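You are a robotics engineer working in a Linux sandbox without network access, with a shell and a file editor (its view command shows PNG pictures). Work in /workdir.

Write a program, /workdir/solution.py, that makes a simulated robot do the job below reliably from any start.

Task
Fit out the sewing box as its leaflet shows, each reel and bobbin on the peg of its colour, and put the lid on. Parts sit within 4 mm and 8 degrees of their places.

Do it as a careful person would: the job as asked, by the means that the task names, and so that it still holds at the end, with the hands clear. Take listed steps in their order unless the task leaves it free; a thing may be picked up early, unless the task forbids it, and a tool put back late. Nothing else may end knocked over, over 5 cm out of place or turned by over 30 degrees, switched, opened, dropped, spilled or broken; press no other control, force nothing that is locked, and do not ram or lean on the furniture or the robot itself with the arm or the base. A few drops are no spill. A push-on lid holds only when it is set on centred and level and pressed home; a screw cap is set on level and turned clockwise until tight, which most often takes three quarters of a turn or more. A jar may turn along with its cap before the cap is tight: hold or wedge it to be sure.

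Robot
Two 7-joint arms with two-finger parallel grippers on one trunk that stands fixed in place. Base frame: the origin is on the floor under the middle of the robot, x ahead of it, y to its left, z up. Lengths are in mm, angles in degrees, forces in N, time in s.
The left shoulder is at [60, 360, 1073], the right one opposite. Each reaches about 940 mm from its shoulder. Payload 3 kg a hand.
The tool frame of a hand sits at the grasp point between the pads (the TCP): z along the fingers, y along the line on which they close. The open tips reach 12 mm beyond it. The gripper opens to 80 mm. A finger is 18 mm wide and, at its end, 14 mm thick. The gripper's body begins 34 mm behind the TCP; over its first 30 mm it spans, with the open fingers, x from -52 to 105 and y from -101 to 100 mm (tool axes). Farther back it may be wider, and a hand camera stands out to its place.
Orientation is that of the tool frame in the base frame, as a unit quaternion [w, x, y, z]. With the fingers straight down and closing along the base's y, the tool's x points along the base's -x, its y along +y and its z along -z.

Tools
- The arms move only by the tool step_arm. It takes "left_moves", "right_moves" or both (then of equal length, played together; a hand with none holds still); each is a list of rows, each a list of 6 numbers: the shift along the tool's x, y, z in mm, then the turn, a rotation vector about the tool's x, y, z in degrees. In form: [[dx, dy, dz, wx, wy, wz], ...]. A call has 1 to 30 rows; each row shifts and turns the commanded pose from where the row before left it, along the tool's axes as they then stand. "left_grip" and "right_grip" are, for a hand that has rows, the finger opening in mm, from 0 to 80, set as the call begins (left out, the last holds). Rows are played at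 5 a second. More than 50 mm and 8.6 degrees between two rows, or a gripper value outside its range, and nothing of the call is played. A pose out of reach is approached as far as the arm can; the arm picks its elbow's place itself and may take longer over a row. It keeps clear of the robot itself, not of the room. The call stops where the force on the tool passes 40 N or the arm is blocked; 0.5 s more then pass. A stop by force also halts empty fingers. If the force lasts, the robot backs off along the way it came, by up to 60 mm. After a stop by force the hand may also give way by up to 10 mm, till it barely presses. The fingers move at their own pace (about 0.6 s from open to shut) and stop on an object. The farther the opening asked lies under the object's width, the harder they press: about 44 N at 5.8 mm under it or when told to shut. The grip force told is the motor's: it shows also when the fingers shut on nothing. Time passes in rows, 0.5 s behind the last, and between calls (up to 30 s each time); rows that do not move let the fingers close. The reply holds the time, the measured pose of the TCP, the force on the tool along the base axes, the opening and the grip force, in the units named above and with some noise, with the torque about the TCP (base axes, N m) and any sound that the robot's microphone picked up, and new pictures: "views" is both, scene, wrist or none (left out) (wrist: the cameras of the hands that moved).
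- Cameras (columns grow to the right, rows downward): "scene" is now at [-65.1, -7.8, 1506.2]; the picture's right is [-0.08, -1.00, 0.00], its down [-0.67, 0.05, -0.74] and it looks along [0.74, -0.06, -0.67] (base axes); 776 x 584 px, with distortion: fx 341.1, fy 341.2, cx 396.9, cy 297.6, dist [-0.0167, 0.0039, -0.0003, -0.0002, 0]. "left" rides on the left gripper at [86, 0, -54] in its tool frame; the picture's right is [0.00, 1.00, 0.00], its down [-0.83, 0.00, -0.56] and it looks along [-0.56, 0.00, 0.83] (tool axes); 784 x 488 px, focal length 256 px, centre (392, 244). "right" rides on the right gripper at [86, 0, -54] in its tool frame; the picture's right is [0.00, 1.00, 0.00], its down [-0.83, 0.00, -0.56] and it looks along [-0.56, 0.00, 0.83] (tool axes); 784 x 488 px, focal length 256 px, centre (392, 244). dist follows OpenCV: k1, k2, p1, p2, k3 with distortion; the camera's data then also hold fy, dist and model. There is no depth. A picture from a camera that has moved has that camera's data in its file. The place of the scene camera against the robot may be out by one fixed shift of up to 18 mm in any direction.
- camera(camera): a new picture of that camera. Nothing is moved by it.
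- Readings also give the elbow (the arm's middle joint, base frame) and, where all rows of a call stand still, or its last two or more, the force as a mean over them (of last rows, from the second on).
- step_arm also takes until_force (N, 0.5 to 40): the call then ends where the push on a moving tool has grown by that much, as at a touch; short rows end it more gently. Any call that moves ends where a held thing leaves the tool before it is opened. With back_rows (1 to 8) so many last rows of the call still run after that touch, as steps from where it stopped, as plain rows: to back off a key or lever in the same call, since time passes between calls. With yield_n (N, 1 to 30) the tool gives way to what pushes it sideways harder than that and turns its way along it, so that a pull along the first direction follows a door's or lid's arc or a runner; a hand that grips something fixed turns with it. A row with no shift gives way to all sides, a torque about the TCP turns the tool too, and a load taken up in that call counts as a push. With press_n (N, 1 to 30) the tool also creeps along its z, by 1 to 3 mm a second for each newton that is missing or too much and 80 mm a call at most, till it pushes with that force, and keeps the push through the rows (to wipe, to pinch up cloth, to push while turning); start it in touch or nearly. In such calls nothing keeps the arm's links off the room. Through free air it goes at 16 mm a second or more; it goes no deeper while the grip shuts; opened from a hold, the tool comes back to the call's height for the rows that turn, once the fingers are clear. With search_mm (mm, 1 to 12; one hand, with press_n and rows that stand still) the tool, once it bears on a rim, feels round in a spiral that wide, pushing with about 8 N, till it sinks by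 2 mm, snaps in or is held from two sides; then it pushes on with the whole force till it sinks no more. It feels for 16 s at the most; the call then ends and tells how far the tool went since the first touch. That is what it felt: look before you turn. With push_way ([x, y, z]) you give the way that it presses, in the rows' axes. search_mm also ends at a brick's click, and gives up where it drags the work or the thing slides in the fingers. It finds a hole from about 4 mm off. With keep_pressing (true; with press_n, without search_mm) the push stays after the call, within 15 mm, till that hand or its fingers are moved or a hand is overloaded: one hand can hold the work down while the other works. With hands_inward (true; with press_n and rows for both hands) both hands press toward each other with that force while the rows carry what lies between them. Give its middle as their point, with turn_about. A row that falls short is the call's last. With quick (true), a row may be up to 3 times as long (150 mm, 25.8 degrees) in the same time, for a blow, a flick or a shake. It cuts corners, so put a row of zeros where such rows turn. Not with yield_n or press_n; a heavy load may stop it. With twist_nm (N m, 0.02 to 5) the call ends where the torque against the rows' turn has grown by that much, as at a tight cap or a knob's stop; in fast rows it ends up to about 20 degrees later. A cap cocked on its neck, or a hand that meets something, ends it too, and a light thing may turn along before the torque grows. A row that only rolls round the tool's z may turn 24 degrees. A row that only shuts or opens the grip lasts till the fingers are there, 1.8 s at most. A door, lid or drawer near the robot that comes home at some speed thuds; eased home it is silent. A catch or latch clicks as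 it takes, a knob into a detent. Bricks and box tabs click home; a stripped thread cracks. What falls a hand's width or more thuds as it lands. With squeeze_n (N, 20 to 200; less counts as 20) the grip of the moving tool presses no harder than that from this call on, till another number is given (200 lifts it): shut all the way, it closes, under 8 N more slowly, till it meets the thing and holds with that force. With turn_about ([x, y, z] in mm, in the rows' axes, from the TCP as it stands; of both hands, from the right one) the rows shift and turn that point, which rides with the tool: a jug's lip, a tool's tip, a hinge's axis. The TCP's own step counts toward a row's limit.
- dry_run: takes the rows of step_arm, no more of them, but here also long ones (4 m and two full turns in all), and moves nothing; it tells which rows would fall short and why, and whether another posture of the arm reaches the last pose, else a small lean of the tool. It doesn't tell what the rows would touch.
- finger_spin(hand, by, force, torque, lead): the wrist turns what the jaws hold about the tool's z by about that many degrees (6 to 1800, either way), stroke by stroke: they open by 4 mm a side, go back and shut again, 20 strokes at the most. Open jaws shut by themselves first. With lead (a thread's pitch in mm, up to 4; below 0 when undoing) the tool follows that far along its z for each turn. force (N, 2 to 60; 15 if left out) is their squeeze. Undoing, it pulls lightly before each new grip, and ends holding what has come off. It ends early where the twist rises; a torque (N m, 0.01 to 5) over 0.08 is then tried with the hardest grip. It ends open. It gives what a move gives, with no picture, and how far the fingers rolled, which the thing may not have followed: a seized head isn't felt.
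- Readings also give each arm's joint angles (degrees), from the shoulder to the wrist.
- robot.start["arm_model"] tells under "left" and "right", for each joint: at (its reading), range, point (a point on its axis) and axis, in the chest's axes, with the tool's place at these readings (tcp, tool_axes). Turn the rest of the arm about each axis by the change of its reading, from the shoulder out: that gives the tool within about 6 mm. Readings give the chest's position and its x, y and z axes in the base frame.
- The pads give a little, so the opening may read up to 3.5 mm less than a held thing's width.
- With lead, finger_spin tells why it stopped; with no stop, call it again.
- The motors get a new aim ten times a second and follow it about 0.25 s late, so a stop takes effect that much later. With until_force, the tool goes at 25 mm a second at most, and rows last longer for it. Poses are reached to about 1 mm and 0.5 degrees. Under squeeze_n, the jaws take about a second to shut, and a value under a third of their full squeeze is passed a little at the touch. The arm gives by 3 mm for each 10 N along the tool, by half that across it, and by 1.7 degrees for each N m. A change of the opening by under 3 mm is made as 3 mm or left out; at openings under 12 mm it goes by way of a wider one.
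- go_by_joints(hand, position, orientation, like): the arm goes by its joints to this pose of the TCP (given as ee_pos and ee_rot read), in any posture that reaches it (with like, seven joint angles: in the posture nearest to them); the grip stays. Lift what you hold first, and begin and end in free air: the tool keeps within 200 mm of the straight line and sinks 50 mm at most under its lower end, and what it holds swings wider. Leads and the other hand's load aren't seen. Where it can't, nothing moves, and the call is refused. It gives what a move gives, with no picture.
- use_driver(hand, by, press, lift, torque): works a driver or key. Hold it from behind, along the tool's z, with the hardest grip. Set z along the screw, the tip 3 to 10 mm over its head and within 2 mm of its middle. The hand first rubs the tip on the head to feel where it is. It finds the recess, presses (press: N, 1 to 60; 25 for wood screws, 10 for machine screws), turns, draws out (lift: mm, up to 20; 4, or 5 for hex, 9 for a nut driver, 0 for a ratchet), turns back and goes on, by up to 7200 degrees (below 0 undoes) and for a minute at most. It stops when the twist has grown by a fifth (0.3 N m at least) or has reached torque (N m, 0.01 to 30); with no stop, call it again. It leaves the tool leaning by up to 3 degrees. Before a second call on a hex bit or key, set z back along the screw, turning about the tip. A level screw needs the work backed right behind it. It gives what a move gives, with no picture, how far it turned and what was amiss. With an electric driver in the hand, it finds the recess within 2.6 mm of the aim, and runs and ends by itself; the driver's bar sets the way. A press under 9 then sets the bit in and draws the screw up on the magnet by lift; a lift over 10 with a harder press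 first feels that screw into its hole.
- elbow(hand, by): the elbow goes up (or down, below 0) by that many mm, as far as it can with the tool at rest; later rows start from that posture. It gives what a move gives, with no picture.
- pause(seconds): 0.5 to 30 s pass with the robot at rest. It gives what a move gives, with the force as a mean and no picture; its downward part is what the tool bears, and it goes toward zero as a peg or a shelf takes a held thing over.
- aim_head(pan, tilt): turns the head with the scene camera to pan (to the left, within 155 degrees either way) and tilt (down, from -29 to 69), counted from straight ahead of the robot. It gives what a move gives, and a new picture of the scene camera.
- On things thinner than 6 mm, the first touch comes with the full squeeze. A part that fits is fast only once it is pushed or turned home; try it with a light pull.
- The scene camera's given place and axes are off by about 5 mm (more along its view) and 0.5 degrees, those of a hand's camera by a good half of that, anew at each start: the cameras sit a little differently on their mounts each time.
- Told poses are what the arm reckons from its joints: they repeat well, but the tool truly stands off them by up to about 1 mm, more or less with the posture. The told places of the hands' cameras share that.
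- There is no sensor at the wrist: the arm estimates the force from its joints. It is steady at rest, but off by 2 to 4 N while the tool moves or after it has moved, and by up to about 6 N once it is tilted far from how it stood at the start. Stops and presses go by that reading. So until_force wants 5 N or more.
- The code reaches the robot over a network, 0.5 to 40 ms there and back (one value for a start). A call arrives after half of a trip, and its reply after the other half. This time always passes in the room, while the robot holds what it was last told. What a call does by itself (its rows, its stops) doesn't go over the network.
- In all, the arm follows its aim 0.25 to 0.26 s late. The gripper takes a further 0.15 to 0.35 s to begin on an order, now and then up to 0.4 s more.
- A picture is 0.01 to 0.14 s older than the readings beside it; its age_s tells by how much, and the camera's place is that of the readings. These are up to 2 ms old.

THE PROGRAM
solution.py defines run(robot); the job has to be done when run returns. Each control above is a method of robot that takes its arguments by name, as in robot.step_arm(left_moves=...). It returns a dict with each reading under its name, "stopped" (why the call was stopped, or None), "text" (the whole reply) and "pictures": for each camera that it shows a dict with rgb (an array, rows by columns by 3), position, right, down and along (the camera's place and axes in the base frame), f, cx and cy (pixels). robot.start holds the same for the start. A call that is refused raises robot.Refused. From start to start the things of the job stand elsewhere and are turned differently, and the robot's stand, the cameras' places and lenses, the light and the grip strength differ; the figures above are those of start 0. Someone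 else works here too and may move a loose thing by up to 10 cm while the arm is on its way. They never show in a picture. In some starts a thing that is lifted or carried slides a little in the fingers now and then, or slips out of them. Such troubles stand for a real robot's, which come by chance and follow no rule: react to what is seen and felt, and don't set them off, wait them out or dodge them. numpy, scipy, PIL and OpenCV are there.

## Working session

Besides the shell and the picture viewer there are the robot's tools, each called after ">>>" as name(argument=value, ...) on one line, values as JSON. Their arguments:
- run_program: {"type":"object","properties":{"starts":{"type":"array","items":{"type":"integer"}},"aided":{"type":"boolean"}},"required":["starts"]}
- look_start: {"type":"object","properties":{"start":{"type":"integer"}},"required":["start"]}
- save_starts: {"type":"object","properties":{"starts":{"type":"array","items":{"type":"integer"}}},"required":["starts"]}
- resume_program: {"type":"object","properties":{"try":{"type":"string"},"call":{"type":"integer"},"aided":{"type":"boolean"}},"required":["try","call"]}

Start 0 reads:
t: 0.0
left_ee_pos: [536.1, 147.5, 1081.5]
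left_ee_rot: [-0.001, 0.0, 1.0, 0.0]
left_contact_force: [0.0, 0.0, 0.0]
left_torque: [0.0, 0.0, 0.0]
left_opening: 80.0
left_gripper_force: 0.0
left_joint angles: [19.2, -4.8, 4.8, 122.6, 0.5, 62.2, 23.6]
left_elbow: [109.8, 335.1, 1395.0]
right_ee_pos: [478.0, -365.7, 1011.8]
right_ee_rot: [0.001, 0.0, 1.0, 0.0]
right_contact_force: [0.0, 0.0, 0.0]
right_torque: [0.0, 0.0, 0.0]
right_opening: 80.0
right_gripper_force: 0.2
right_joint angles: [-1.3, -18.0, 0.5, 147.4, 0.3, 50.5, -1.0]
right_elbow: [40.9, -359.0, 1399.0]
chest position: [-0.1, 0.0, 1072.9]
chest axes: [[1.0, 0.0004, 0.0], [-0.0004, 1.0, 0.0], [0.0, 0.0, 1.0]]
head pan, tilt: [-4.5, 42.4]
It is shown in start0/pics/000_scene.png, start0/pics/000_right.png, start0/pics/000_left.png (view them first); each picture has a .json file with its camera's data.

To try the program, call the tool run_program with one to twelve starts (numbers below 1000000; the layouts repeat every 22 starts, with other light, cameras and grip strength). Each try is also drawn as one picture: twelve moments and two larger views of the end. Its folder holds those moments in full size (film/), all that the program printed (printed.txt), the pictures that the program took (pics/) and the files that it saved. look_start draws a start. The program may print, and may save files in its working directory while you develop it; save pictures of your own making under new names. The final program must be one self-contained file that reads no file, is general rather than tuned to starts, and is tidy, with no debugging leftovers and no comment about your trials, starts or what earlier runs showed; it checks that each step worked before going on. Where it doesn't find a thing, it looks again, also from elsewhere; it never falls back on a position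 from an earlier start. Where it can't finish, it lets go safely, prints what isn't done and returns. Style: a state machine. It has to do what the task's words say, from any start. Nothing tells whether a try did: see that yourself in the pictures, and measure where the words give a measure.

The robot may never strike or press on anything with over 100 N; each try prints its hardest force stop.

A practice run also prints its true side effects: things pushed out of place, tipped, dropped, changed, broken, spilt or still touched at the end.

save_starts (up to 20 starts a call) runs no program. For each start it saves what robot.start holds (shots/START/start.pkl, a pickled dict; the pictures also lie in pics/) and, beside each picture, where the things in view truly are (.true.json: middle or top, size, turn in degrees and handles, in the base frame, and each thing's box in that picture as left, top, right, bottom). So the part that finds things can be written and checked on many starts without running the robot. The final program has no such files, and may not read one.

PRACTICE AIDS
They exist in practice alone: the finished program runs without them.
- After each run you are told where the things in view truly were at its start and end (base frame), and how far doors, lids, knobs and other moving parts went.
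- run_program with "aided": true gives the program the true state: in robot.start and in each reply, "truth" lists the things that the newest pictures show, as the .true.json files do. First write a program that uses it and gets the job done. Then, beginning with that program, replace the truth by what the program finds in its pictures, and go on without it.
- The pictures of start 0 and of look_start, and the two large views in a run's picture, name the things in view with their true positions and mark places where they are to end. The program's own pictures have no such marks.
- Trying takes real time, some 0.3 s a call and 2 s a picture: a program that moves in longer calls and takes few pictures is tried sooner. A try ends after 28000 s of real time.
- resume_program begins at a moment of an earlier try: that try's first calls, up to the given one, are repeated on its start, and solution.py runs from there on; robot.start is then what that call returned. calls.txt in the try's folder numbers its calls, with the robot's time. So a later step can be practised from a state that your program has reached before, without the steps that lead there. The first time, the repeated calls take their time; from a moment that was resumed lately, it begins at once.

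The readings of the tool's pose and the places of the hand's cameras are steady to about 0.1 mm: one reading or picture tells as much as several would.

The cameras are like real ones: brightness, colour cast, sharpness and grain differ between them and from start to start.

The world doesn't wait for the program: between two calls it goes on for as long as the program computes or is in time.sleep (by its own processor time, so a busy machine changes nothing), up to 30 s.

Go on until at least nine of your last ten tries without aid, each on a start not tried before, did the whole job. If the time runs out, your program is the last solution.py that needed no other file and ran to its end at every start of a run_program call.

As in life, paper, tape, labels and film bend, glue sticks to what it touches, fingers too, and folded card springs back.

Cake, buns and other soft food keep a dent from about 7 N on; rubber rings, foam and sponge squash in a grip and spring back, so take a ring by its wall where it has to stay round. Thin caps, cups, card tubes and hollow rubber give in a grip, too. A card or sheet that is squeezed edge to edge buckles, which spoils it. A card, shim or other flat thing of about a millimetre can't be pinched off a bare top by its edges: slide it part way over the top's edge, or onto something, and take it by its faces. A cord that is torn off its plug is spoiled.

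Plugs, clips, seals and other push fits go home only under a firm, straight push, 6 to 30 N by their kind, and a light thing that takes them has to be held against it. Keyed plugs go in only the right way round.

```bash
cd /workdir; ls -laR . | head -50; for f in start0/pics/*.json; do echo $f; cat $f; echo; done; nproc; free -g; python3 -V
```

```text
.:
total 16
drwxr-xr-x  4 agent agent 4096 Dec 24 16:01 .
drwxr-xr-x 22 root  root  4096 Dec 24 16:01 ..
drwxr-xr-x  2 agent agent 4096 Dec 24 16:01 pics
drwxr-xr-x  3 agent agent 4096 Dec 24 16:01 start0

./pics:
total 8
drwxr-xr-x 2 agent agent 4096 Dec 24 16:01 .
drwxr-xr-x 4 agent agent 4096 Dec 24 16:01 ..

./start0:
total 12
drwxr-xr-x 3 agent agent 4096 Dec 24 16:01 .
drwxr-xr-x 4 agent agent 4096 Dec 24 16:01 ..
drwxr-xr-x 2 agent agent 4096 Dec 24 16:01 pics

./start0/pics:
total 1680
drwxr-xr-x 2 agent agent   4096 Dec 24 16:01 .
drwxr-xr-x 3 agent agent   4096 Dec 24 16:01 ..
-rw-r--r-- 1 agent agent    192 Jan  1  1970 000_left.json
-rw-r--r-- 1 agent agent 493748 Jan  1  1970 000_left.png
-rw-r--r-- 1 agent agent    192 Jan  1  1970 000_right.json
-rw-r--r-- 1 agent agent 515037 Jan  1  1970 000_right.png
-rw-r--r-- 1 agent agent    272 Jan  1  1970 000_scene.json
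-rw-r--r-- 1 agent agent 687368 Jan  1  1970 000_scene.png
start0/pics/000_left.json
{"position": [449.9, 148.6, 1135.9], "right": [0.0013, 1.0, 0.0004], "down": [0.8278, -0.0013, 0.561], "along": [0.561, -0.0004, -0.8278], "f": 255.9, "cx": 392.0, "cy": 244.0, "age_s": 0.015}
start0/pics/000_right.json
{"position": [391.7, -365.5, 1065.5], "right": [0.0009, 1.0, 0.0014], "down": [0.8265, -0.0014, 0.563], "along": [0.563, 0.0006, -0.8265], "f": 255.9, "cx": 392.0, "cy": 244.0, "age_s": 0.032}
start0/pics/000_scene.json
{"position": [-65.1, -7.8, 1506.2], "right": [-0.078, -0.997, 0.0], "down": [-0.6727, 0.0526, -0.738], "along": [0.7358, -0.0575, -0.6748], "f": 341.1, "cx": 396.9, "cy": 297.6, "fy": 341.2, "dist": [-0.0167, 0.0039, -0.0003, -0.0002, 0], "model": "radial", "age_s": 0.02}
2
               total        used        free      shared  buff/cache   available
Mem:               3           0           3           0           0           3
Swap:              0           0           0
Python 3.13.15
```

View /workdir/start0/pics/000_scene.png

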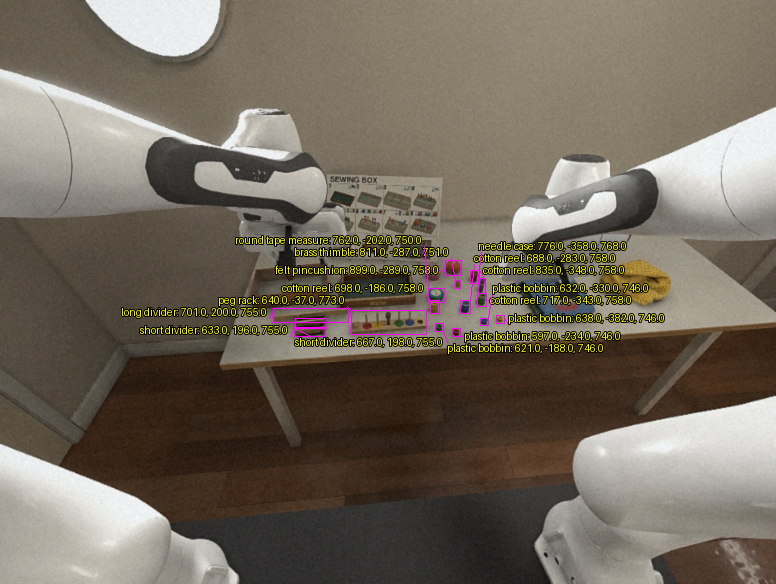

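View /workdir/start0/pics/000_left.png

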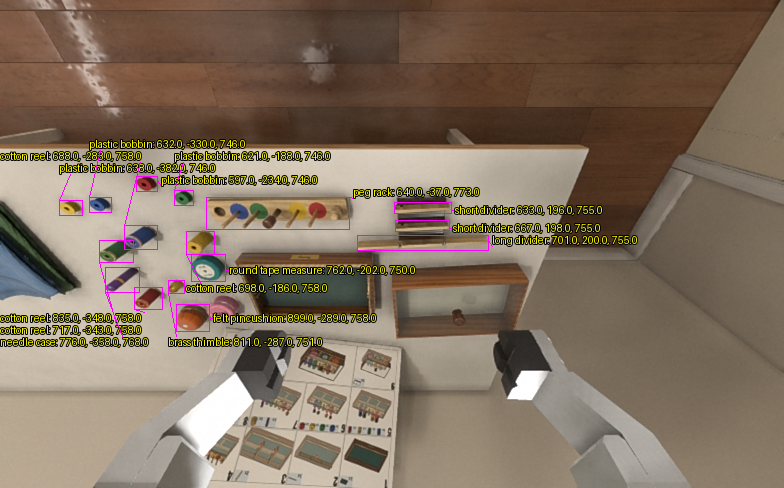

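View /workdir/start0/pics/000_right.png

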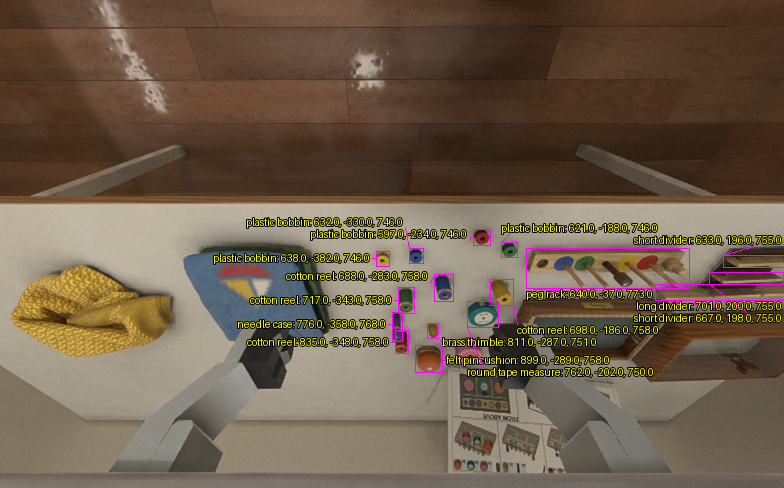

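>>> save_starts(starts=[0,1,2,3,4,5,6,7,8,9,10,11,12,13,14,15,16,17,18,19])

```text
shots/0: start.pkl, pics/000_scene.true.json, pics/000_right.true.json, pics/000_left.true.json
shots/1: start.pkl, pics/000_scene.true.json, pics/000_right.true.json, pics/000_left.true.json
shots/2: start.pkl, pics/000_scene.true.json, pics/000_right.true.json, pics/000_left.true.json
shots/3: start.pkl, pics/000_scene.true.json, pics/000_right.true.json, pics/000_left.true.json
shots/4: start.pkl, pics/000_scene.true.json, pics/000_right.true.json, pics/000_left.true.json
shots/5: start.pkl, pics/000_scene.true.json, pics/000_right.true.json, pics/000_left.true.json
shots/6: start.pkl, pics/000_scene.true.json, pics/000_right.true.json, pics/000_left.true.json
shots/7: start.pkl, pics/000_scene.true.json, pics/000_right.true.json, pics/000_left.true.json
shots/8: start.pkl, pics/000_scene.true.json, pics/000_right.true.json, pics/000_left.true.json
shots/9: start.pkl, pics/000_scene.true.json, pics/000_right.true.json, pics/000_left.true.json
shots/10: start.pkl, pics/000_scene.true.json, pics/000_right.true.json, pics/000_left.true.json
shots/11: start.pkl, pics/000_scene.true.json, pics/000_right.true.json, pics/000_left.true.json
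shots/12: start.pkl, pics/000_scene.true.json, pics/000_right.true.json, pics/000_left.true.json
shots/13: start.pkl, pics/000_scene.true.json, pics/000_right.true.json, pics/000_left.true.json
shots/14: start.pkl, pics/000_scene.true.json, pics/000_right.true.json, pics/000_left.true.json
shots/15: start.pkl, pics/000_scene.true.json, pics/000_right.true.json, pics/000_left.true.json
shots/16: start.pkl, pics/000_scene.true.json, pics/000_right.true.json, pics/000_left.true.json
shots/17: start.pkl, pics/000_scene.true.json, pics/000_right.true.json, pics/000_left.true.json
shots/18: start.pkl, pics/000_scene.true.json, pics/000_right.true.json, pics/000_left.true.json
shots/19: start.pkl, pics/000_scene.true.json, pics/000_right.true.json, pics/000_left.true.json
```

>>> look_start(start=1)

```text
t: 0.0
left_ee_pos: [482.7, 47.7, 1014.2]
left_ee_rot: [0.0, 0.0, 1.0, 0.0]
left_contact_force: [0.0, 0.0, 0.0]
left_torque: [0.0, 0.0, 0.0]
left_opening: 79.9
left_gripper_force: 0.2
left_joint angles: [27.8, 0.0, 8.7, 127.4, 0.0, 52.5, 36.5]
left_elbow: [126.0, 311.1, 1389.2]
right_ee_pos: [479.4, -290.7, 1074.5]
right_ee_rot: [0.001, 0.0, 1.0, 0.0]
right_contact_force: [0.0, 0.0, 0.0]
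right_torque: [0.0, 0.0, 0.0]
right_opening: 79.9
right_gripper_force: 0.0
right_joint angles: [4.3, -21.5, 4.8, 140.7, 2.0, 60.6, 7.7]
right_elbow: [21.0, -356.0, 1396.9]
chest position: [-0.1, 0.1, 1073.1]
chest axes: [[1.0, 0.0004, 0.0], [-0.0004, 1.0, 0.0], [0.0, 0.0, 1.0]]
head pan, tilt: [-3.0, 37.4]
pictures: runs/002_start1/pics/000_scene.png, runs/002_start1/pics/000_right.png, runs/002_start1/pics/000_left.png
```

```bash
cd /workdir; cat shots/0/pics/000_scene.true.json; echo; cat shots/0/pics/000_left.true.json; echo; python3 -c "
import pickle
s=pickle.load(open('shots/0/start.pkl','rb'))
for k,v in s.items():
    if k=='pictures':
        for c,p in v.items(): print(c,{a:(b.shape if hasattr(b,'shape') else b) for a,b in p.items()})
    else: print(k,v)
"
```

```text
{"time_s": 0.0, "things": [{"name": "long divider", "centre": [701.0, 200.0, 755.0], "size": [225.0, 5.0, 22.0], "yaw": -87.0, "tilt": 0, "foot_top_z": [744.0, 766.0], "box": [273, 308, 348, 322]}, {"name": "short divider", "centre": [633.0, 196.0, 755.0], "size": [88.0, 5.0, 22.0], "yaw": -87.0, "tilt": 0, "foot_top_z": [744.0, 766.0], "box": [294, 327, 325, 336]}, {"name": "short divider", "centre": [667.0, 198.0, 755.0], "size": [88.0, 5.0, 22.0], "yaw": -87.0, "tilt": 0, "foot_top_z": [744.0, 766.0], "box": [295, 318, 326, 328]}, {"name": "peg rack", "centre": [640.0, -37.0, 773.0], "size": [224.0, 38.0, 66.0], "yaw": -89.0, "tilt": 0, "foot_top_z": [740.0, 806.0], "box": [351, 310, 426, 334]}, {"name": "cotton reel", "centre": [835.0, -348.0, 758.0], "size": [25.0, 24.0, 36.0], "yaw": 84.0, "tilt": 0, "foot_top_z": [740.0, 776.0], "box": [470, 270, 479, 283]}, {"name": "plastic bobbin", "centre": [597.0, -234.0, 746.0], "size": [20.0, 19.0, 12.0], "yaw": 128.0, "tilt": 0, "foot_top_z": [740.0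, 752.0], "box": [452, 328, 460, 336]}, {"name": "cotton reel", "centre": [698.0, -186.0, 758.0], "size": [25.0, 24.0, 36.0], "yaw": 100.0, "tilt": 0, "foot_top_z": [740.0, 776.0], "box": [430, 300, 439, 313]}, {"name": "plastic bobbin", "centre": [638.0, -382.0, 746.0], "size": [20.0, 19.0, 12.0], "yaw": 62.0, "tilt": 0, "foot_top_z": [740.0, 752.0], "box": [496, 315, 504, 323]}, {"name": "cotton reel", "centre": [717.0, -343.0, 758.0], "size": [25.0, 24.0, 36.0], "yaw": 64.0, "tilt": 0, "foot_top_z": [740.0, 776.0], "box": [477, 293, 486, 306]}, {"name": "plastic bobbin", "centre": [621.0, -188.0, 746.0], "size": [20.0, 19.0, 12.0], "yaw": 79.0, "tilt": 0, "foot_top_z": [740.0, 752.0], "box": [435, 323, 443, 331]}, {"name": "cotton reel", "centre": [688.0, -283.0, 758.0], "size": [25.0, 24.0, 36.0], "yaw": 83.0, "tilt": 0, "foot_top_z": [740.0, 776.0], "box": [460, 300, 470, 313]}, {"name": "plastic bobbin", "centre": [632.0, -330.0, 746.0], "size": [20.0, 19.0, 12.0], "yaw": 64.0, "tilt": 0, "foot_top_z": [740.0, 752.0], "box": [480, 318, 488, 325]}, {"name": "brass thimble", "centre": [811.0, -287.0, 751.0], "size": [19.0, 18.0, 22.0], "yaw": 53.0, "tilt": 0, "foot_top_z": [740.0, 762.0], "box": [455, 280, 460, 288]}, {"name": "needle case", "centre": [776.0, -358.0, 768.0], "size": [16.0, 16.0, 56.0], "yaw": 65.0, "tilt": 0, "foot_top_z": [740.0, 796.0], "box": [478, 278, 485, 293]}, {"name": "felt pincushion", "centre": [899.0, -289.0, 758.0], "size": [54.0, 54.0, 36.0], "yaw": -93.0, "tilt": 0, "foot_top_z": [740.0, 776.0], "box": [445, 260, 461, 275]}, {"name": "round tape measure", "centre": [762.0, -202.0, 750.0], "size": [52.0, 52.0, 20.0], "yaw": -78.0, "tilt": 0, "foot_top_z": [740.0, 760.0], "box": [428, 288, 444, 302]}]}
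{"time_s": 0.0, "things": [{"name": "long divider", "centre": [701.0, 200.0, 755.0], "size": [225.0, 5.0, 22.0], "yaw": -87.0, "tilt": 0, "foot_top_z": [744.0, 766.0], "box": [357, 235, 488, 250]}, {"name": "short divider", "centre": [633.0, 196.0, 755.0], "size": [88.0, 5.0, 22.0], "yaw": -87.0, "tilt": 0, "foot_top_z": [744.0, 766.0], "box": [394, 202, 451, 213]}, {"name": "short divider", "centre": [667.0, 198.0, 755.0], "size": [88.0, 5.0, 22.0], "yaw": -87.0, "tilt": 0, "foot_top_z": [744.0, 766.0], "box": [395, 220, 449, 231]}, {"name": "peg rack", "centre": [640.0, -37.0, 773.0], "size": [224.0, 38.0, 66.0], "yaw": -89.0, "tilt": 0, "foot_top_z": [740.0, 806.0], "box": [206, 197, 349, 229]}, {"name": "cotton reel", "centre": [835.0, -348.0, 758.0], "size": [25.0, 24.0, 36.0], "yaw": 84.0, "tilt": 0, "foot_top_z": [740.0, 776.0], "box": [134, 287, 162, 309]}, {"name": "plastic bobbin", "centre": [597.0, -234.0, 746.0], "size": [20.0, 19.0, 12.0], "yaw": 128.0, "tilt": 0, "foot_top_z": [740.0, 752.0], "box": [136, 176, 157, 191]}, {"name": "cotton reel", "centre": [698.0, -186.0, 758.0], "size": [25.0, 24.0, 36.0], "yaw": 100.0, "tilt": 0, "foot_top_z": [740.0, 776.0], "box": [186, 231, 214, 254]}, {"name": "plastic bobbin", "centre": [638.0, -382.0, 746.0], "size": [20.0, 19.0, 12.0], "yaw": 62.0, "tilt": 0, "foot_top_z": [740.0, 752.0], "box": [59, 200, 82, 215]}, {"name": "cotton reel", "centre": [717.0, -343.0, 758.0], "size": [25.0, 24.0, 36.0], "yaw": 64.0, "tilt": 0, "foot_top_z": [740.0, 776.0], "box": [99, 240, 133, 262]}, {"name": "plastic bobbin", "centre": [621.0, -188.0, 746.0], "size": [20.0, 19.0, 12.0], "yaw": 79.0, "tilt": 0, "foot_top_z": [740.0, 752.0], "box": [174, 190, 193, 205]}, {"name": "cotton reel", "centre": [688.0, -283.0, 758.0], "size":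 [25.0, 24.0, 36.0], "yaw": 83.0, "tilt": 0, "foot_top_z": [740.0, 776.0], "box": [124, 225, 157, 249]}, {"name": "plastic bobbin", "centre": [632.0, -330.0, 746.0], "size": [20.0, 19.0, 12.0], "yaw": 64.0, "tilt": 0, "foot_top_z": [740.0, 752.0], "box": [89, 197, 111, 212]}, {"name": "brass thimble", "centre": [811.0, -287.0, 751.0], "size": [19.0, 18.0, 22.0], "yaw": 53.0, "tilt": 0, "foot_top_z": [740.0, 762.0], "box": [168, 280, 184, 293]}, {"name": "needle case", "centre": [776.0, -358.0, 768.0], "size": [16.0, 16.0, 56.0], "yaw": 65.0, "tilt": 0, "foot_top_z": [740.0, 796.0], "box": [105, 267, 139, 292]}, {"name": "felt pincushion", "centre": [899.0, -289.0, 758.0], "size": [54.0, 54.0, 36.0], "yaw": -93.0, "tilt": 0, "foot_top_z": [740.0, 776.0], "box": [176, 304, 209, 331]}, {"name": "round tape measure", "centre": [762.0, -202.0, 750.0], "size": [52.0, 52.0, 20.0], "yaw": -78.0, "tilt": 0, "foot_top_z": [740.0, 760.0], "box": [191, 254, 225, 281]}]}
stopped None
text t: 0.0
left_ee_pos: [536.1, 147.5, 1081.5]
left_ee_rot: [-0.001, 0.0, 1.0, 0.0]
left_contact_force: [0.0, 0.0, 0.0]
left_torque: [0.0, 0.0, 0.0]
left_opening: 80.0
left_gripper_force: 0.0
left_joint angles: [19.2, -4.8, 4.8, 122.6, 0.5, 62.2, 23.6]
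left_elbow: [109.8, 335.1, 1395.0]
right_ee_pos: [478.0, -365.7, 1011.8]
right_ee_rot: [0.001, 0.0, 1.0, 0.0]
right_contact_force: [0.0, 0.0, 0.0]
right_torque: [0.0, 0.0, 0.0]
right_opening: 80.0
right_gripper_force: 0.2
right_joint angles: [-1.3, -18.0, 0.5, 147.4, 0.3, 50.5, -1.0]
right_elbow: [40.9, -359.0, 1399.0]
chest position: [-0.1, 0.0, 1072.9]
chest axes: [[1.0, 0.0004, 0.0], [-0.0004, 1.0, 0.0], [0.0, 0.0, 1.0]]
head pan, tilt: [-4.5, 42.4]
t 0.0
left_ee_pos [536.1, 147.5, 1081.5]
left_ee_rot [-0.001, 0.0, 1.0, 0.0]
left_contact_force [0.0, 0.0, 0.0]
left_torque [0.0, 0.0, 0.0]
left_opening 80.0
left_gripper_force 0.0
left_joint angles [19.2, -4.8, 4.8, 122.6, 0.5, 62.2, 23.6]
left_elbow [109.8, 335.1, 1395.0]
right_ee_pos [478.0, -365.7, 1011.8]
right_ee_rot [0.001, 0.0, 1.0, 0.0]
right_contact_force [0.0, 0.0, 0.0]
right_torque [0.0, 0.0, 0.0]
right_opening 80.0
right_gripper_force 0.2
right_joint angles [-1.3, -18.0, 0.5, 147.4, 0.3, 50.5, -1.0]
right_elbow [40.9, -359.0, 1399.0]
chest position [-0.1, 0.0, 1072.9]
chest axes [[1.0, 0.0004, 0.0], [-0.0004, 1.0, 0.0], [0.0, 0.0, 1.0]]
head pan, tilt [-4.5, 42.4]
scene {'position': (3,), 'right': (3,), 'down': (3,), 'along': (3,), 'f': 341.1, 'cx': 396.9, 'cy': 297.6, 'fy': 341.2, 'dist': (5,), 'model': 'radial', 'age_s': 0.02, 'rgb': (584, 776, 3)}
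right {'position': (3,), 'right': (3,), 'down': (3,), 'along': (3,), 'f': 255.9, 'cx': 392.0, 'cy': 244.0, 'age_s': 0.032, 'rgb': (488, 784, 3)}
left {'position': (3,), 'right': (3,), 'down': (3,), 'along': (3,), 'f': 255.9, 'cx': 392.0, 'cy': 244.0, 'age_s': 0.015, 'rgb': (488, 784, 3)}
arm_model {'left': {'at': [19.16, -4.83, 4.78, 122.64, 0.5, 62.23, 23.64], 'range': [[-164.0, 164.0], [-99.0, 99.0], [-164.0, 164.0], [6.0, 174.0], [-164.0, 164.0], [-33.0, 179.0], [-209.0, 119.0]], 'point': [[60.0, 360.0, 0.0], [60.0, 360.0, 0.0], [34.9, 368.7, 314.9], [110.0, 335.3, 321.8], [455.9, 182.7, 215.5], [455.9, 182.7, 215.5], [536.4, 147.3, 108.4]], 'axis': [[0.0, 0.0, -1.0], [0.3282, 0.9446, 0.0], [0.0796, -0.0276, -0.9964], [0.4056, 0.914, 0.007], [-0.8097, 0.3557, 0.4668], [0.4019, 0.9157, -0.0007], [0.0011, 0.0002, 1.0]], 'slides': [False, False, False, False, False, False, False], 'tcp': [536.3, 147.3, 8.4], 'tool_axes': [[-1.0, 0.0009, 0.0011], [0.0009, 1.0, -0.0002], [-0.0011, -0.0002, -1.0]]}, 'right': {'at': [-1.3, -18.0, 0.47, 147.44, 0.25, 50.49, -0.99], 'range': [[-164.0, 164.0], [-99.0, 99.0], [-164.0, 164.0], [6.0, 174.0], [-164.0, 164.0], [-33.0, 179.0], [-209.0, 119.0]], 'point': [[60.0, -360.0, 0.0], [60.0, -360.0, 0.0], [-37.6, -357.8, 300.5], [40.8, -358.9, 326.0], [389.7, -364.5, 145.8], [389.7, -364.5, 145.8], [477.9, -366.0, 38.9]], 'axis': [[0.0, 0.0, 1.0], [0.0227, 0.9997, 0.0], [-0.309, 0.007, 0.951], [0.0149, 0.9999, -0.0025], [0.7722, -0.0131, -0.6352], [0.0177, 0.9998, 0.0009], [0.0013, 0.0009, -1.0]], 'slides': [False, False, False, False, False, False, False], 'tcp': [478.0, -365.9, -61.1], 'tool_axes': [[-1.0, 0.0004, -0.0013], [0.0004, 1.0, 0.0009], [0.0013, 0.0009, -1.0]]}}
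```

>>> save_starts(starts=[20,21,22,23])

```text
shots/20: start.pkl, pics/000_scene.true.json, pics/000_right.true.json, pics/000_left.true.json
shots/21: start.pkl, pics/000_scene.true.json, pics/000_right.true.json, pics/000_left.true.json
shots/22: start.pkl, pics/000_scene.true.json, pics/000_right.true.json, pics/000_left.true.json
shots/23: start.pkl, pics/000_scene.true.json, pics/000_right.true.json, pics/000_left.true.json
```

View /workdir/runs/002_start1/pics/000_scene.png

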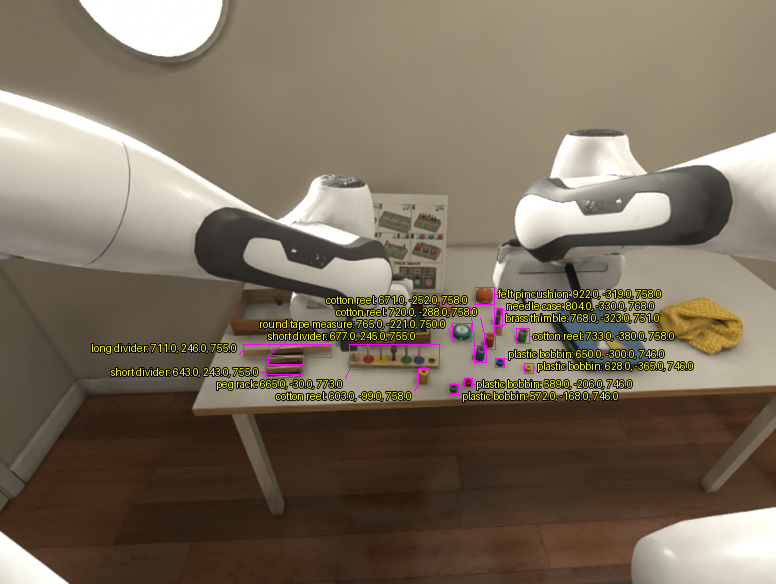

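```bash
cd /workdir; mkdir -p tmp; cat > tmp/ov.py <<'E'
import json,pickle,numpy as np,cv2
for s in range(24):
    d={}
    for c in ['scene','left','right']:
        for t in json.load(open(f'shots/{s}/pics/000_{c}.true.json'))['things']:
            d[(t['name'],tuple(t['centre']))]=t
    st=pickle.load(open(f'shots/{s}/start.pkl','rb'))
    print('START',s,st['left_ee_pos'],st['right_ee_pos'],st['head pan, tilt'],st['chest position'],st['pictures']['left']['f'],st['pictures']['scene']['f'])
    for k,t in sorted(d.items()):
        if s<3 or t['name'] in('peg rack','long divider') or t['name'] not in ('cotton reel','plastic bobbin','short divider','brass thimble','needle case','felt pincushion','round tape measure'):
            print('   ',t['name'],t['centre'],t['size'],t['yaw'],t['foot_top_z'], {a:b for a,b in t.items() if a not in('name','centre','size','yaw','foot_top_z','box','tilt')})
    print('    n',len(d))
ims=[]
for s in range(24):
    st=pickle.load(open(f'shots/{s}/start.pkl','rb'))
    im=st['pictures']['scene']['rgb'][150:430,180:700].copy()
    cv2.putText(im,str(s),(5,20),0,0.7,(255,255,0),2)
    ims.append(im)
for k in range(2):
    g=np.vstack([np.hstack(ims[k*12+i*3:k*12+i*3+3]) for i in range(4)])
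    cv2.imwrite(f'tmp/ov{k}.png',g[...,::-1])
E
python3 tmp/ov.py
```

```text
START 0 [536.1, 147.5, 1081.5] [478.0, -365.7, 1011.8] [-4.5, 42.4] [-0.1, 0.0, 1072.9] 255.9 341.1
    brass thimble [811.0, -287.0, 751.0] [19.0, 18.0, 22.0] 53.0 [740.0, 762.0] {}
    cotton reel [688.0, -283.0, 758.0] [25.0, 24.0, 36.0] 83.0 [740.0, 776.0] {}
    cotton reel [698.0, -186.0, 758.0] [25.0, 24.0, 36.0] 100.0 [740.0, 776.0] {}
    cotton reel [717.0, -343.0, 758.0] [25.0, 24.0, 36.0] 64.0 [740.0, 776.0] {}
    cotton reel [835.0, -348.0, 758.0] [25.0, 24.0, 36.0] 84.0 [740.0, 776.0] {}
    felt pincushion [899.0, -289.0, 758.0] [54.0, 54.0, 36.0] -93.0 [740.0, 776.0] {}
    long divider [701.0, 200.0, 755.0] [225.0, 5.0, 22.0] -87.0 [744.0, 766.0] {}
    needle case [776.0, -358.0, 768.0] [16.0, 16.0, 56.0] 65.0 [740.0, 796.0] {}
    peg rack [640.0, -37.0, 773.0] [224.0, 38.0, 66.0] -89.0 [740.0, 806.0] {}
    plastic bobbin [597.0, -234.0, 746.0] [20.0, 19.0, 12.0] 128.0 [740.0, 752.0] {}
    plastic bobbin [621.0, -188.0, 746.0] [20.0, 19.0, 12.0] 79.0 [740.0, 752.0] {}
    plastic bobbin [632.0, -330.0, 746.0] [20.0, 19.0, 12.0] 64.0 [740.0, 752.0] {}
    plastic bobbin [638.0, -382.0, 746.0] [20.0, 19.0, 12.0] 62.0 [740.0, 752.0] {}
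    round tape measure [762.0, -202.0, 750.0] [52.0, 52.0, 20.0] -78.0 [740.0, 760.0] {}
    short divider [633.0, 196.0, 755.0] [88.0, 5.0, 22.0] -87.0 [744.0, 766.0] {}
    short divider [667.0, 198.0, 755.0] [88.0, 5.0, 22.0] -87.0 [744.0, 766.0] {}
    n 16
START 1 [482.7, 47.7, 1014.2] [479.4, -290.7, 1074.5] [-3.0, 37.4] [-0.1, 0.1, 1073.1] 255.9 406.6
    brass thimble [768.0, -323.0, 751.0] [19.0, 18.0, 22.0] 114.0 [740.0, 762.0] {}
    cotton reel [603.0, -99.0, 758.0] [25.0, 24.0, 36.0] 61.0 [740.0, 776.0] {}
    cotton reel [671.0, -252.0, 758.0] [25.0, 24.0, 36.0] 100.0 [740.0, 776.0] {}
    cotton reel [720.0, -288.0, 758.0] [25.0, 24.0, 36.0] 113.0 [740.0, 776.0] {}
    cotton reel [733.0, -380.0, 758.0] [25.0, 24.0, 36.0] 117.0 [740.0, 776.0] {}
    felt pincushion [922.0, -319.0, 758.0] [54.0, 54.0, 36.0] -121.0 [740.0, 776.0] {}
    long divider [711.0, 246.0, 755.0] [225.0, 5.0, 22.0] -87.0 [744.0, 766.0] {}
    needle case [804.0, -330.0, 768.0] [16.0, 16.0, 56.0] 89.0 [740.0, 796.0] {}
    peg rack [665.0, -30.0, 773.0] [224.0, 38.0, 66.0] -94.0 [740.0, 806.0] {}
    plastic bobbin [572.0, -168.0, 746.0] [20.0, 19.0, 12.0] 91.0 [740.0, 752.0] {}
    plastic bobbin [589.0, -206.0, 746.0] [20.0, 19.0, 12.0] 82.0 [740.0, 752.0] {}
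    plastic bobbin [628.0, -365.0, 746.0] [20.0, 19.0, 12.0] 64.0 [740.0, 752.0] {}
    plastic bobbin [650.0, -300.0, 746.0] [20.0, 19.0, 12.0] 124.0 [740.0, 752.0] {}
    round tape measure [765.0, -221.0, 750.0] [52.0, 52.0, 20.0] -105.0 [740.0, 760.0] {}
    short divider [643.0, 243.0, 755.0] [88.0, 5.0, 22.0] -87.0 [744.0, 766.0] {}
    short divider [677.0, 245.0, 755.0] [88.0, 5.0, 22.0] -87.0 [744.0, 766.0] {}
    n 16
START 2 [607.3, 176.0, 1014.1] [516.6, -392.2, 1056.6] [-4.2, 44.6] [-0.1, -0.1, 1072.8] 255.9 320.3
    brass thimble [672.0, -295.0, 751.0] [19.0, 18.0, 22.0] 109.0 [740.0, 762.0] {}
    cotton reel [667.0, -165.0, 758.0] [25.0, 24.0, 36.0] 89.0 [740.0, 776.0] {}
    cotton reel [721.0, -243.0, 758.0] [25.0, 24.0, 36.0] 110.0 [740.0, 776.0] {}
    cotton reel [729.0, -395.0, 758.0] [25.0, 24.0, 36.0] 61.0 [740.0, 776.0] {}
    cotton reel [838.0, -277.0, 758.0] [25.0, 24.0, 36.0] 85.0 [740.0, 776.0] {}
    felt pincushion [846.0, -340.0, 758.0] [54.0, 54.0, 36.0] -95.0 [740.0, 776.0] {}
    long divider [711.0, 285.0, 755.0] [225.0, 5.0, 22.0] -94.0 [744.0, 766.0] {}
    needle case [787.0, -357.0, 768.0] [16.0, 16.0, 56.0] 123.0 [740.0, 796.0] {}
    peg rack [637.0, 86.0, 773.0] [224.0, 38.0, 66.0] -80.0 [740.0, 806.0] {}
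    plastic bobbin [597.0, -219.0, 746.0] [20.0, 19.0, 12.0] 107.0 [740.0, 752.0] {}
    plastic bobbin [657.0, -336.0, 746.0] [20.0, 19.0, 12.0] 68.0 [740.0, 752.0] {}
    plastic bobbin [667.0, -231.0, 746.0] [20.0, 19.0, 12.0] 86.0 [740.0, 752.0] {}
    plastic bobbin [689.0, -111.0, 746.0] [20.0, 19.0, 12.0] 100.0 [740.0, 752.0] {}
    round tape measure [791.0, -179.0, 750.0] [52.0, 52.0, 20.0] -85.0 [740.0, 760.0] {}
    short divider [643.0, 290.0, 755.0] [88.0, 5.0, 22.0] -94.0 [744.0, 766.0] {}
    short divider [677.0, 287.0, 755.0] [88.0, 5.0, 22.0] -94.0 [744.0, 766.0] {}
    n 16
START 3 [481.0, 63.1, 1039.7] [452.8, -326.2, 1039.3] [2.4, 44.3] [-0.2, 0.0, 1072.8] 255.9 324.0
    long divider [672.0, 271.0, 755.0] [225.0, 5.0, 22.0] -95.0 [744.0, 766.0] {}
    peg rack [661.0, 13.0, 773.0] [224.0, 38.0, 66.0] -86.0 [740.0, 806.0] {}
    n 16
START 4 [603.8, 163.0, 1009.6] [571.0, -330.8, 990.5] [-0.1, 43.0] [0.1, 0.1, 1072.9] 255.9 318.2
    long divider [696.0, 258.0, 755.0] [225.0, 5.0, 22.0] -83.0 [744.0, 766.0] {}
    peg rack [610.0, -34.0, 773.0] [224.0, 38.0, 66.0] -100.0 [740.0, 806.0] {}
    n 16
START 5 [478.8, 77.4, 1053.6] [558.1, -406.1, 1078.0] [-2.6, 43.5] [0.1, -0.0, 1073.0] 255.9 328.8
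    long divider [679.0, 250.0, 755.0] [225.0, 5.0, 22.0] -82.0 [744.0, 766.0] {}
    peg rack [620.0, 6.0, 773.0] [224.0, 38.0, 66.0] -88.0 [740.0, 806.0] {}
    n 16
START 6 [406.6, 56.3, 1082.0] [476.6, -331.3, 1050.2] [0.0, 44.2] [-0.0, -0.1, 1073.1] 255.9 367.4
    long divider [697.0, 272.0, 755.0] [225.0, 5.0, 22.0] -81.0 [744.0, 766.0] {}
    peg rack [678.0, -27.0, 773.0] [224.0, 38.0, 66.0] -80.0 [740.0, 806.0] {}
    n 16
START 7 [540.6, 128.1, 1038.2] [580.1, -380.8, 1007.3] [-2.8, 43.5] [-0.2, -0.1, 1072.9] 255.9 367.2
    long divider [714.0, 262.0, 755.0] [225.0, 5.0, 22.0] -93.0 [744.0, 766.0] {}
    peg rack [667.0, 33.0, 773.0] [224.0, 38.0, 66.0] -91.0 [740.0, 806.0] {}
    n 16
START 8 [567.3, 120.9, 1005.2] [496.5, -411.8, 1053.3] [4.1, 45.4] [-0.1, -0.0, 1073.0] 255.9 306.0
    long divider [658.0, 286.0, 755.0] [225.0, 5.0, 22.0] -77.0 [744.0, 766.0] {}
    peg rack [640.0, 13.0, 773.0] [224.0, 38.0, 66.0] -80.0 [740.0, 806.0] {}
    n 16
START 9 [481.7, 58.5, 981.7] [487.6, -307.7, 1057.1] [-0.4, 43.4] [-0.1, -0.2, 1073.0] 255.9 397.6
    long divider [681.0, 236.0, 755.0] [225.0, 5.0, 22.0] -111.0 [744.0, 766.0] {}
    peg rack [630.0, -5.0, 773.0] [224.0, 38.0, 66.0] -101.0 [740.0, 806.0] {}
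    n 16
START 10 [481.5, 60.3, 1029.5] [479.0, -264.1, 1011.8] [0.7, 43.6] [0.1, -0.0, 1073.0] 255.9 372.5
    long divider [653.0, 240.0, 755.0] [225.0, 5.0, 22.0] -96.0 [744.0, 766.0] {}
    peg rack [660.0, -24.0, 773.0] [224.0, 38.0, 66.0] -86.0 [740.0, 806.0] {}
    n 16
START 11 [500.7, 144.2, 1068.5] [525.8, -298.6, 1005.3] [-3.1, 44.3] [-0.0, -0.1, 1073.2] 255.9 311.4
    long divider [681.0, 267.0, 755.0] [225.0, 5.0, 22.0] -103.0 [744.0, 766.0] {}
    peg rack [638.0, 23.0, 773.0] [224.0, 38.0, 66.0] -83.0 [740.0, 806.0] {}
    n 16
START 12 [608.7, 113.3, 1010.6] [464.5, -309.9, 1025.1] [0.1, 44.0] [0.0, -0.1, 1073.0] 255.9 361.9
    long divider [658.0, 279.0, 755.0] [225.0, 5.0, 22.0] -118.0 [744.0, 766.0] {}
    peg rack [673.0, 50.0, 773.0] [224.0, 38.0, 66.0] -85.0 [740.0, 806.0] {}
    n 16
START 13 [406.5, 56.9, 1085.4] [488.8, -293.5, 1087.7] [2.7, 43.8] [-0.1, -0.0, 1072.9] 255.9 302.5
    long divider [656.0, 287.0, 755.0] [225.0, 5.0, 22.0] -53.0 [744.0, 766.0] {}
    peg rack [680.0, -34.0, 773.0] [224.0, 38.0, 66.0] -88.0 [740.0, 806.0] {}
    n 16
START 14 [600.5, 152.6, 1079.6] [489.1, -359.4, 1028.5] [3.4, 44.5] [-0.0, 0.1, 1073.0] 255.9 381.4
    long divider [657.0, 299.0, 755.0] [225.0, 5.0, 22.0] -83.0 [744.0, 766.0] {}
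    peg rack [670.0, -40.0, 773.0] [224.0, 38.0, 66.0] -85.0 [740.0, 806.0] {}
    n 16
START 15 [573.0, 116.8, 1071.5] [488.1, -372.5, 1089.4] [-7.7, 43.7] [0.1, 0.1, 1073.1] 255.9 308.0
    long divider [656.0, 188.0, 755.0] [225.0, 5.0, 22.0] -82.0 [744.0, 766.0] {}
    peg rack [647.0, -136.0, 773.0] [224.0, 38.0, 66.0] -62.0 [740.0, 806.0] {}
    n 16
START 16 [614.8, 160.4, 1013.0] [445.2, -312.7, 1031.7] [-0.3, 43.1] [-0.1, -0.0, 1073.1] 255.9 355.5
    long divider [667.0, 286.0, 755.0] [225.0, 5.0, 22.0] -80.0 [744.0, 766.0] {}
    peg rack [612.0, -6.0, 773.0] [224.0, 38.0, 66.0] -98.0 [740.0, 806.0] {}
    n 16
START 17 [518.9, 119.1, 1039.9] [448.5, -274.5, 1026.1] [-0.4, 43.5] [-0.2, -0.3, 1073.1] 255.9 398.8
    long divider [702.0, 255.0, 755.0] [225.0, 5.0, 22.0] -73.0 [744.0, 766.0] {}
    peg rack [646.0, -40.0, 773.0] [224.0, 38.0, 66.0] -104.0 [740.0, 806.0] {}
    n 16
START 18 [668.1, 159.6, 1054.6] [484.0, -348.6, 1023.5] [-0.4, 44.2] [0.0, -0.0, 1073.0] 255.9 385.2
    long divider [695.0, 240.0, 755.0] [225.0, 5.0, 22.0] -74.0 [744.0, 766.0] {}
    peg rack [647.0, -39.0, 773.0] [224.0, 38.0, 66.0] -88.0 [740.0, 806.0] {}
    n 16
START 19 [478.8, 78.6, 1019.1] [535.1, -390.8, 1013.0] [4.0, 45.2] [-0.1, -0.1, 1072.9] 255.9 346.6
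    long divider [657.0, 281.0, 755.0] [225.0, 5.0, 22.0] -56.0 [744.0, 766.0] {}
    peg rack [632.0, 4.0, 773.0] [224.0, 38.0, 66.0] -76.0 [740.0, 806.0] {}
    n 16
START 20 [567.9, 171.1, 1032.5] [452.1, -278.7, 1020.3] [3.1, 43.7] [0.2, 0.0, 1073.0] 255.9 316.1
    long divider [664.0, 274.0, 755.0] [225.0, 5.0, 22.0] -66.0 [744.0, 766.0] {}
    peg rack [686.0, -3.0, 773.0] [224.0, 38.0, 66.0] -86.0 [740.0, 806.0] {}
    n 16
START 21 [625.4, 110.5, 996.3] [425.3, -320.6, 1001.0] [-1.1, 42.8] [0.1, 0.1, 1073.0] 255.9 394.9
    long divider [671.0, 252.0, 755.0] [225.0, 5.0, 22.0] -104.0 [744.0, 766.0] {}
    peg rack [626.0, -26.0, 773.0] [224.0, 38.0, 66.0] -73.0 [740.0, 806.0] {}
    n 16
START 22 [525.5, 139.9, 1024.7] [462.5, -270.8, 1068.2] [-4.9, 55.3] [0.0, 0.0, 1073.0] 255.9 325.6
    long divider [701.0, 200.0, 755.0] [225.0, 5.0, 22.0] -87.0 [744.0, 766.0] {}
    peg rack [640.0, -37.0, 773.0] [224.0, 38.0, 66.0] -89.0 [740.0, 806.0] {}
    n 16
START 23 [478.7, 77.4, 1016.2] [489.1, -331.3, 1018.9] [0.8, 44.5] [0.1, 0.2, 1073.0] 255.9 348.9
    long divider [711.0, 246.0, 755.0] [225.0, 5.0, 22.0] -87.0 [744.0, 766.0] {}
    peg rack [665.0, -30.0, 773.0] [224.0, 38.0, 66.0] -94.0 [740.0, 806.0] {}
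    n 16
```

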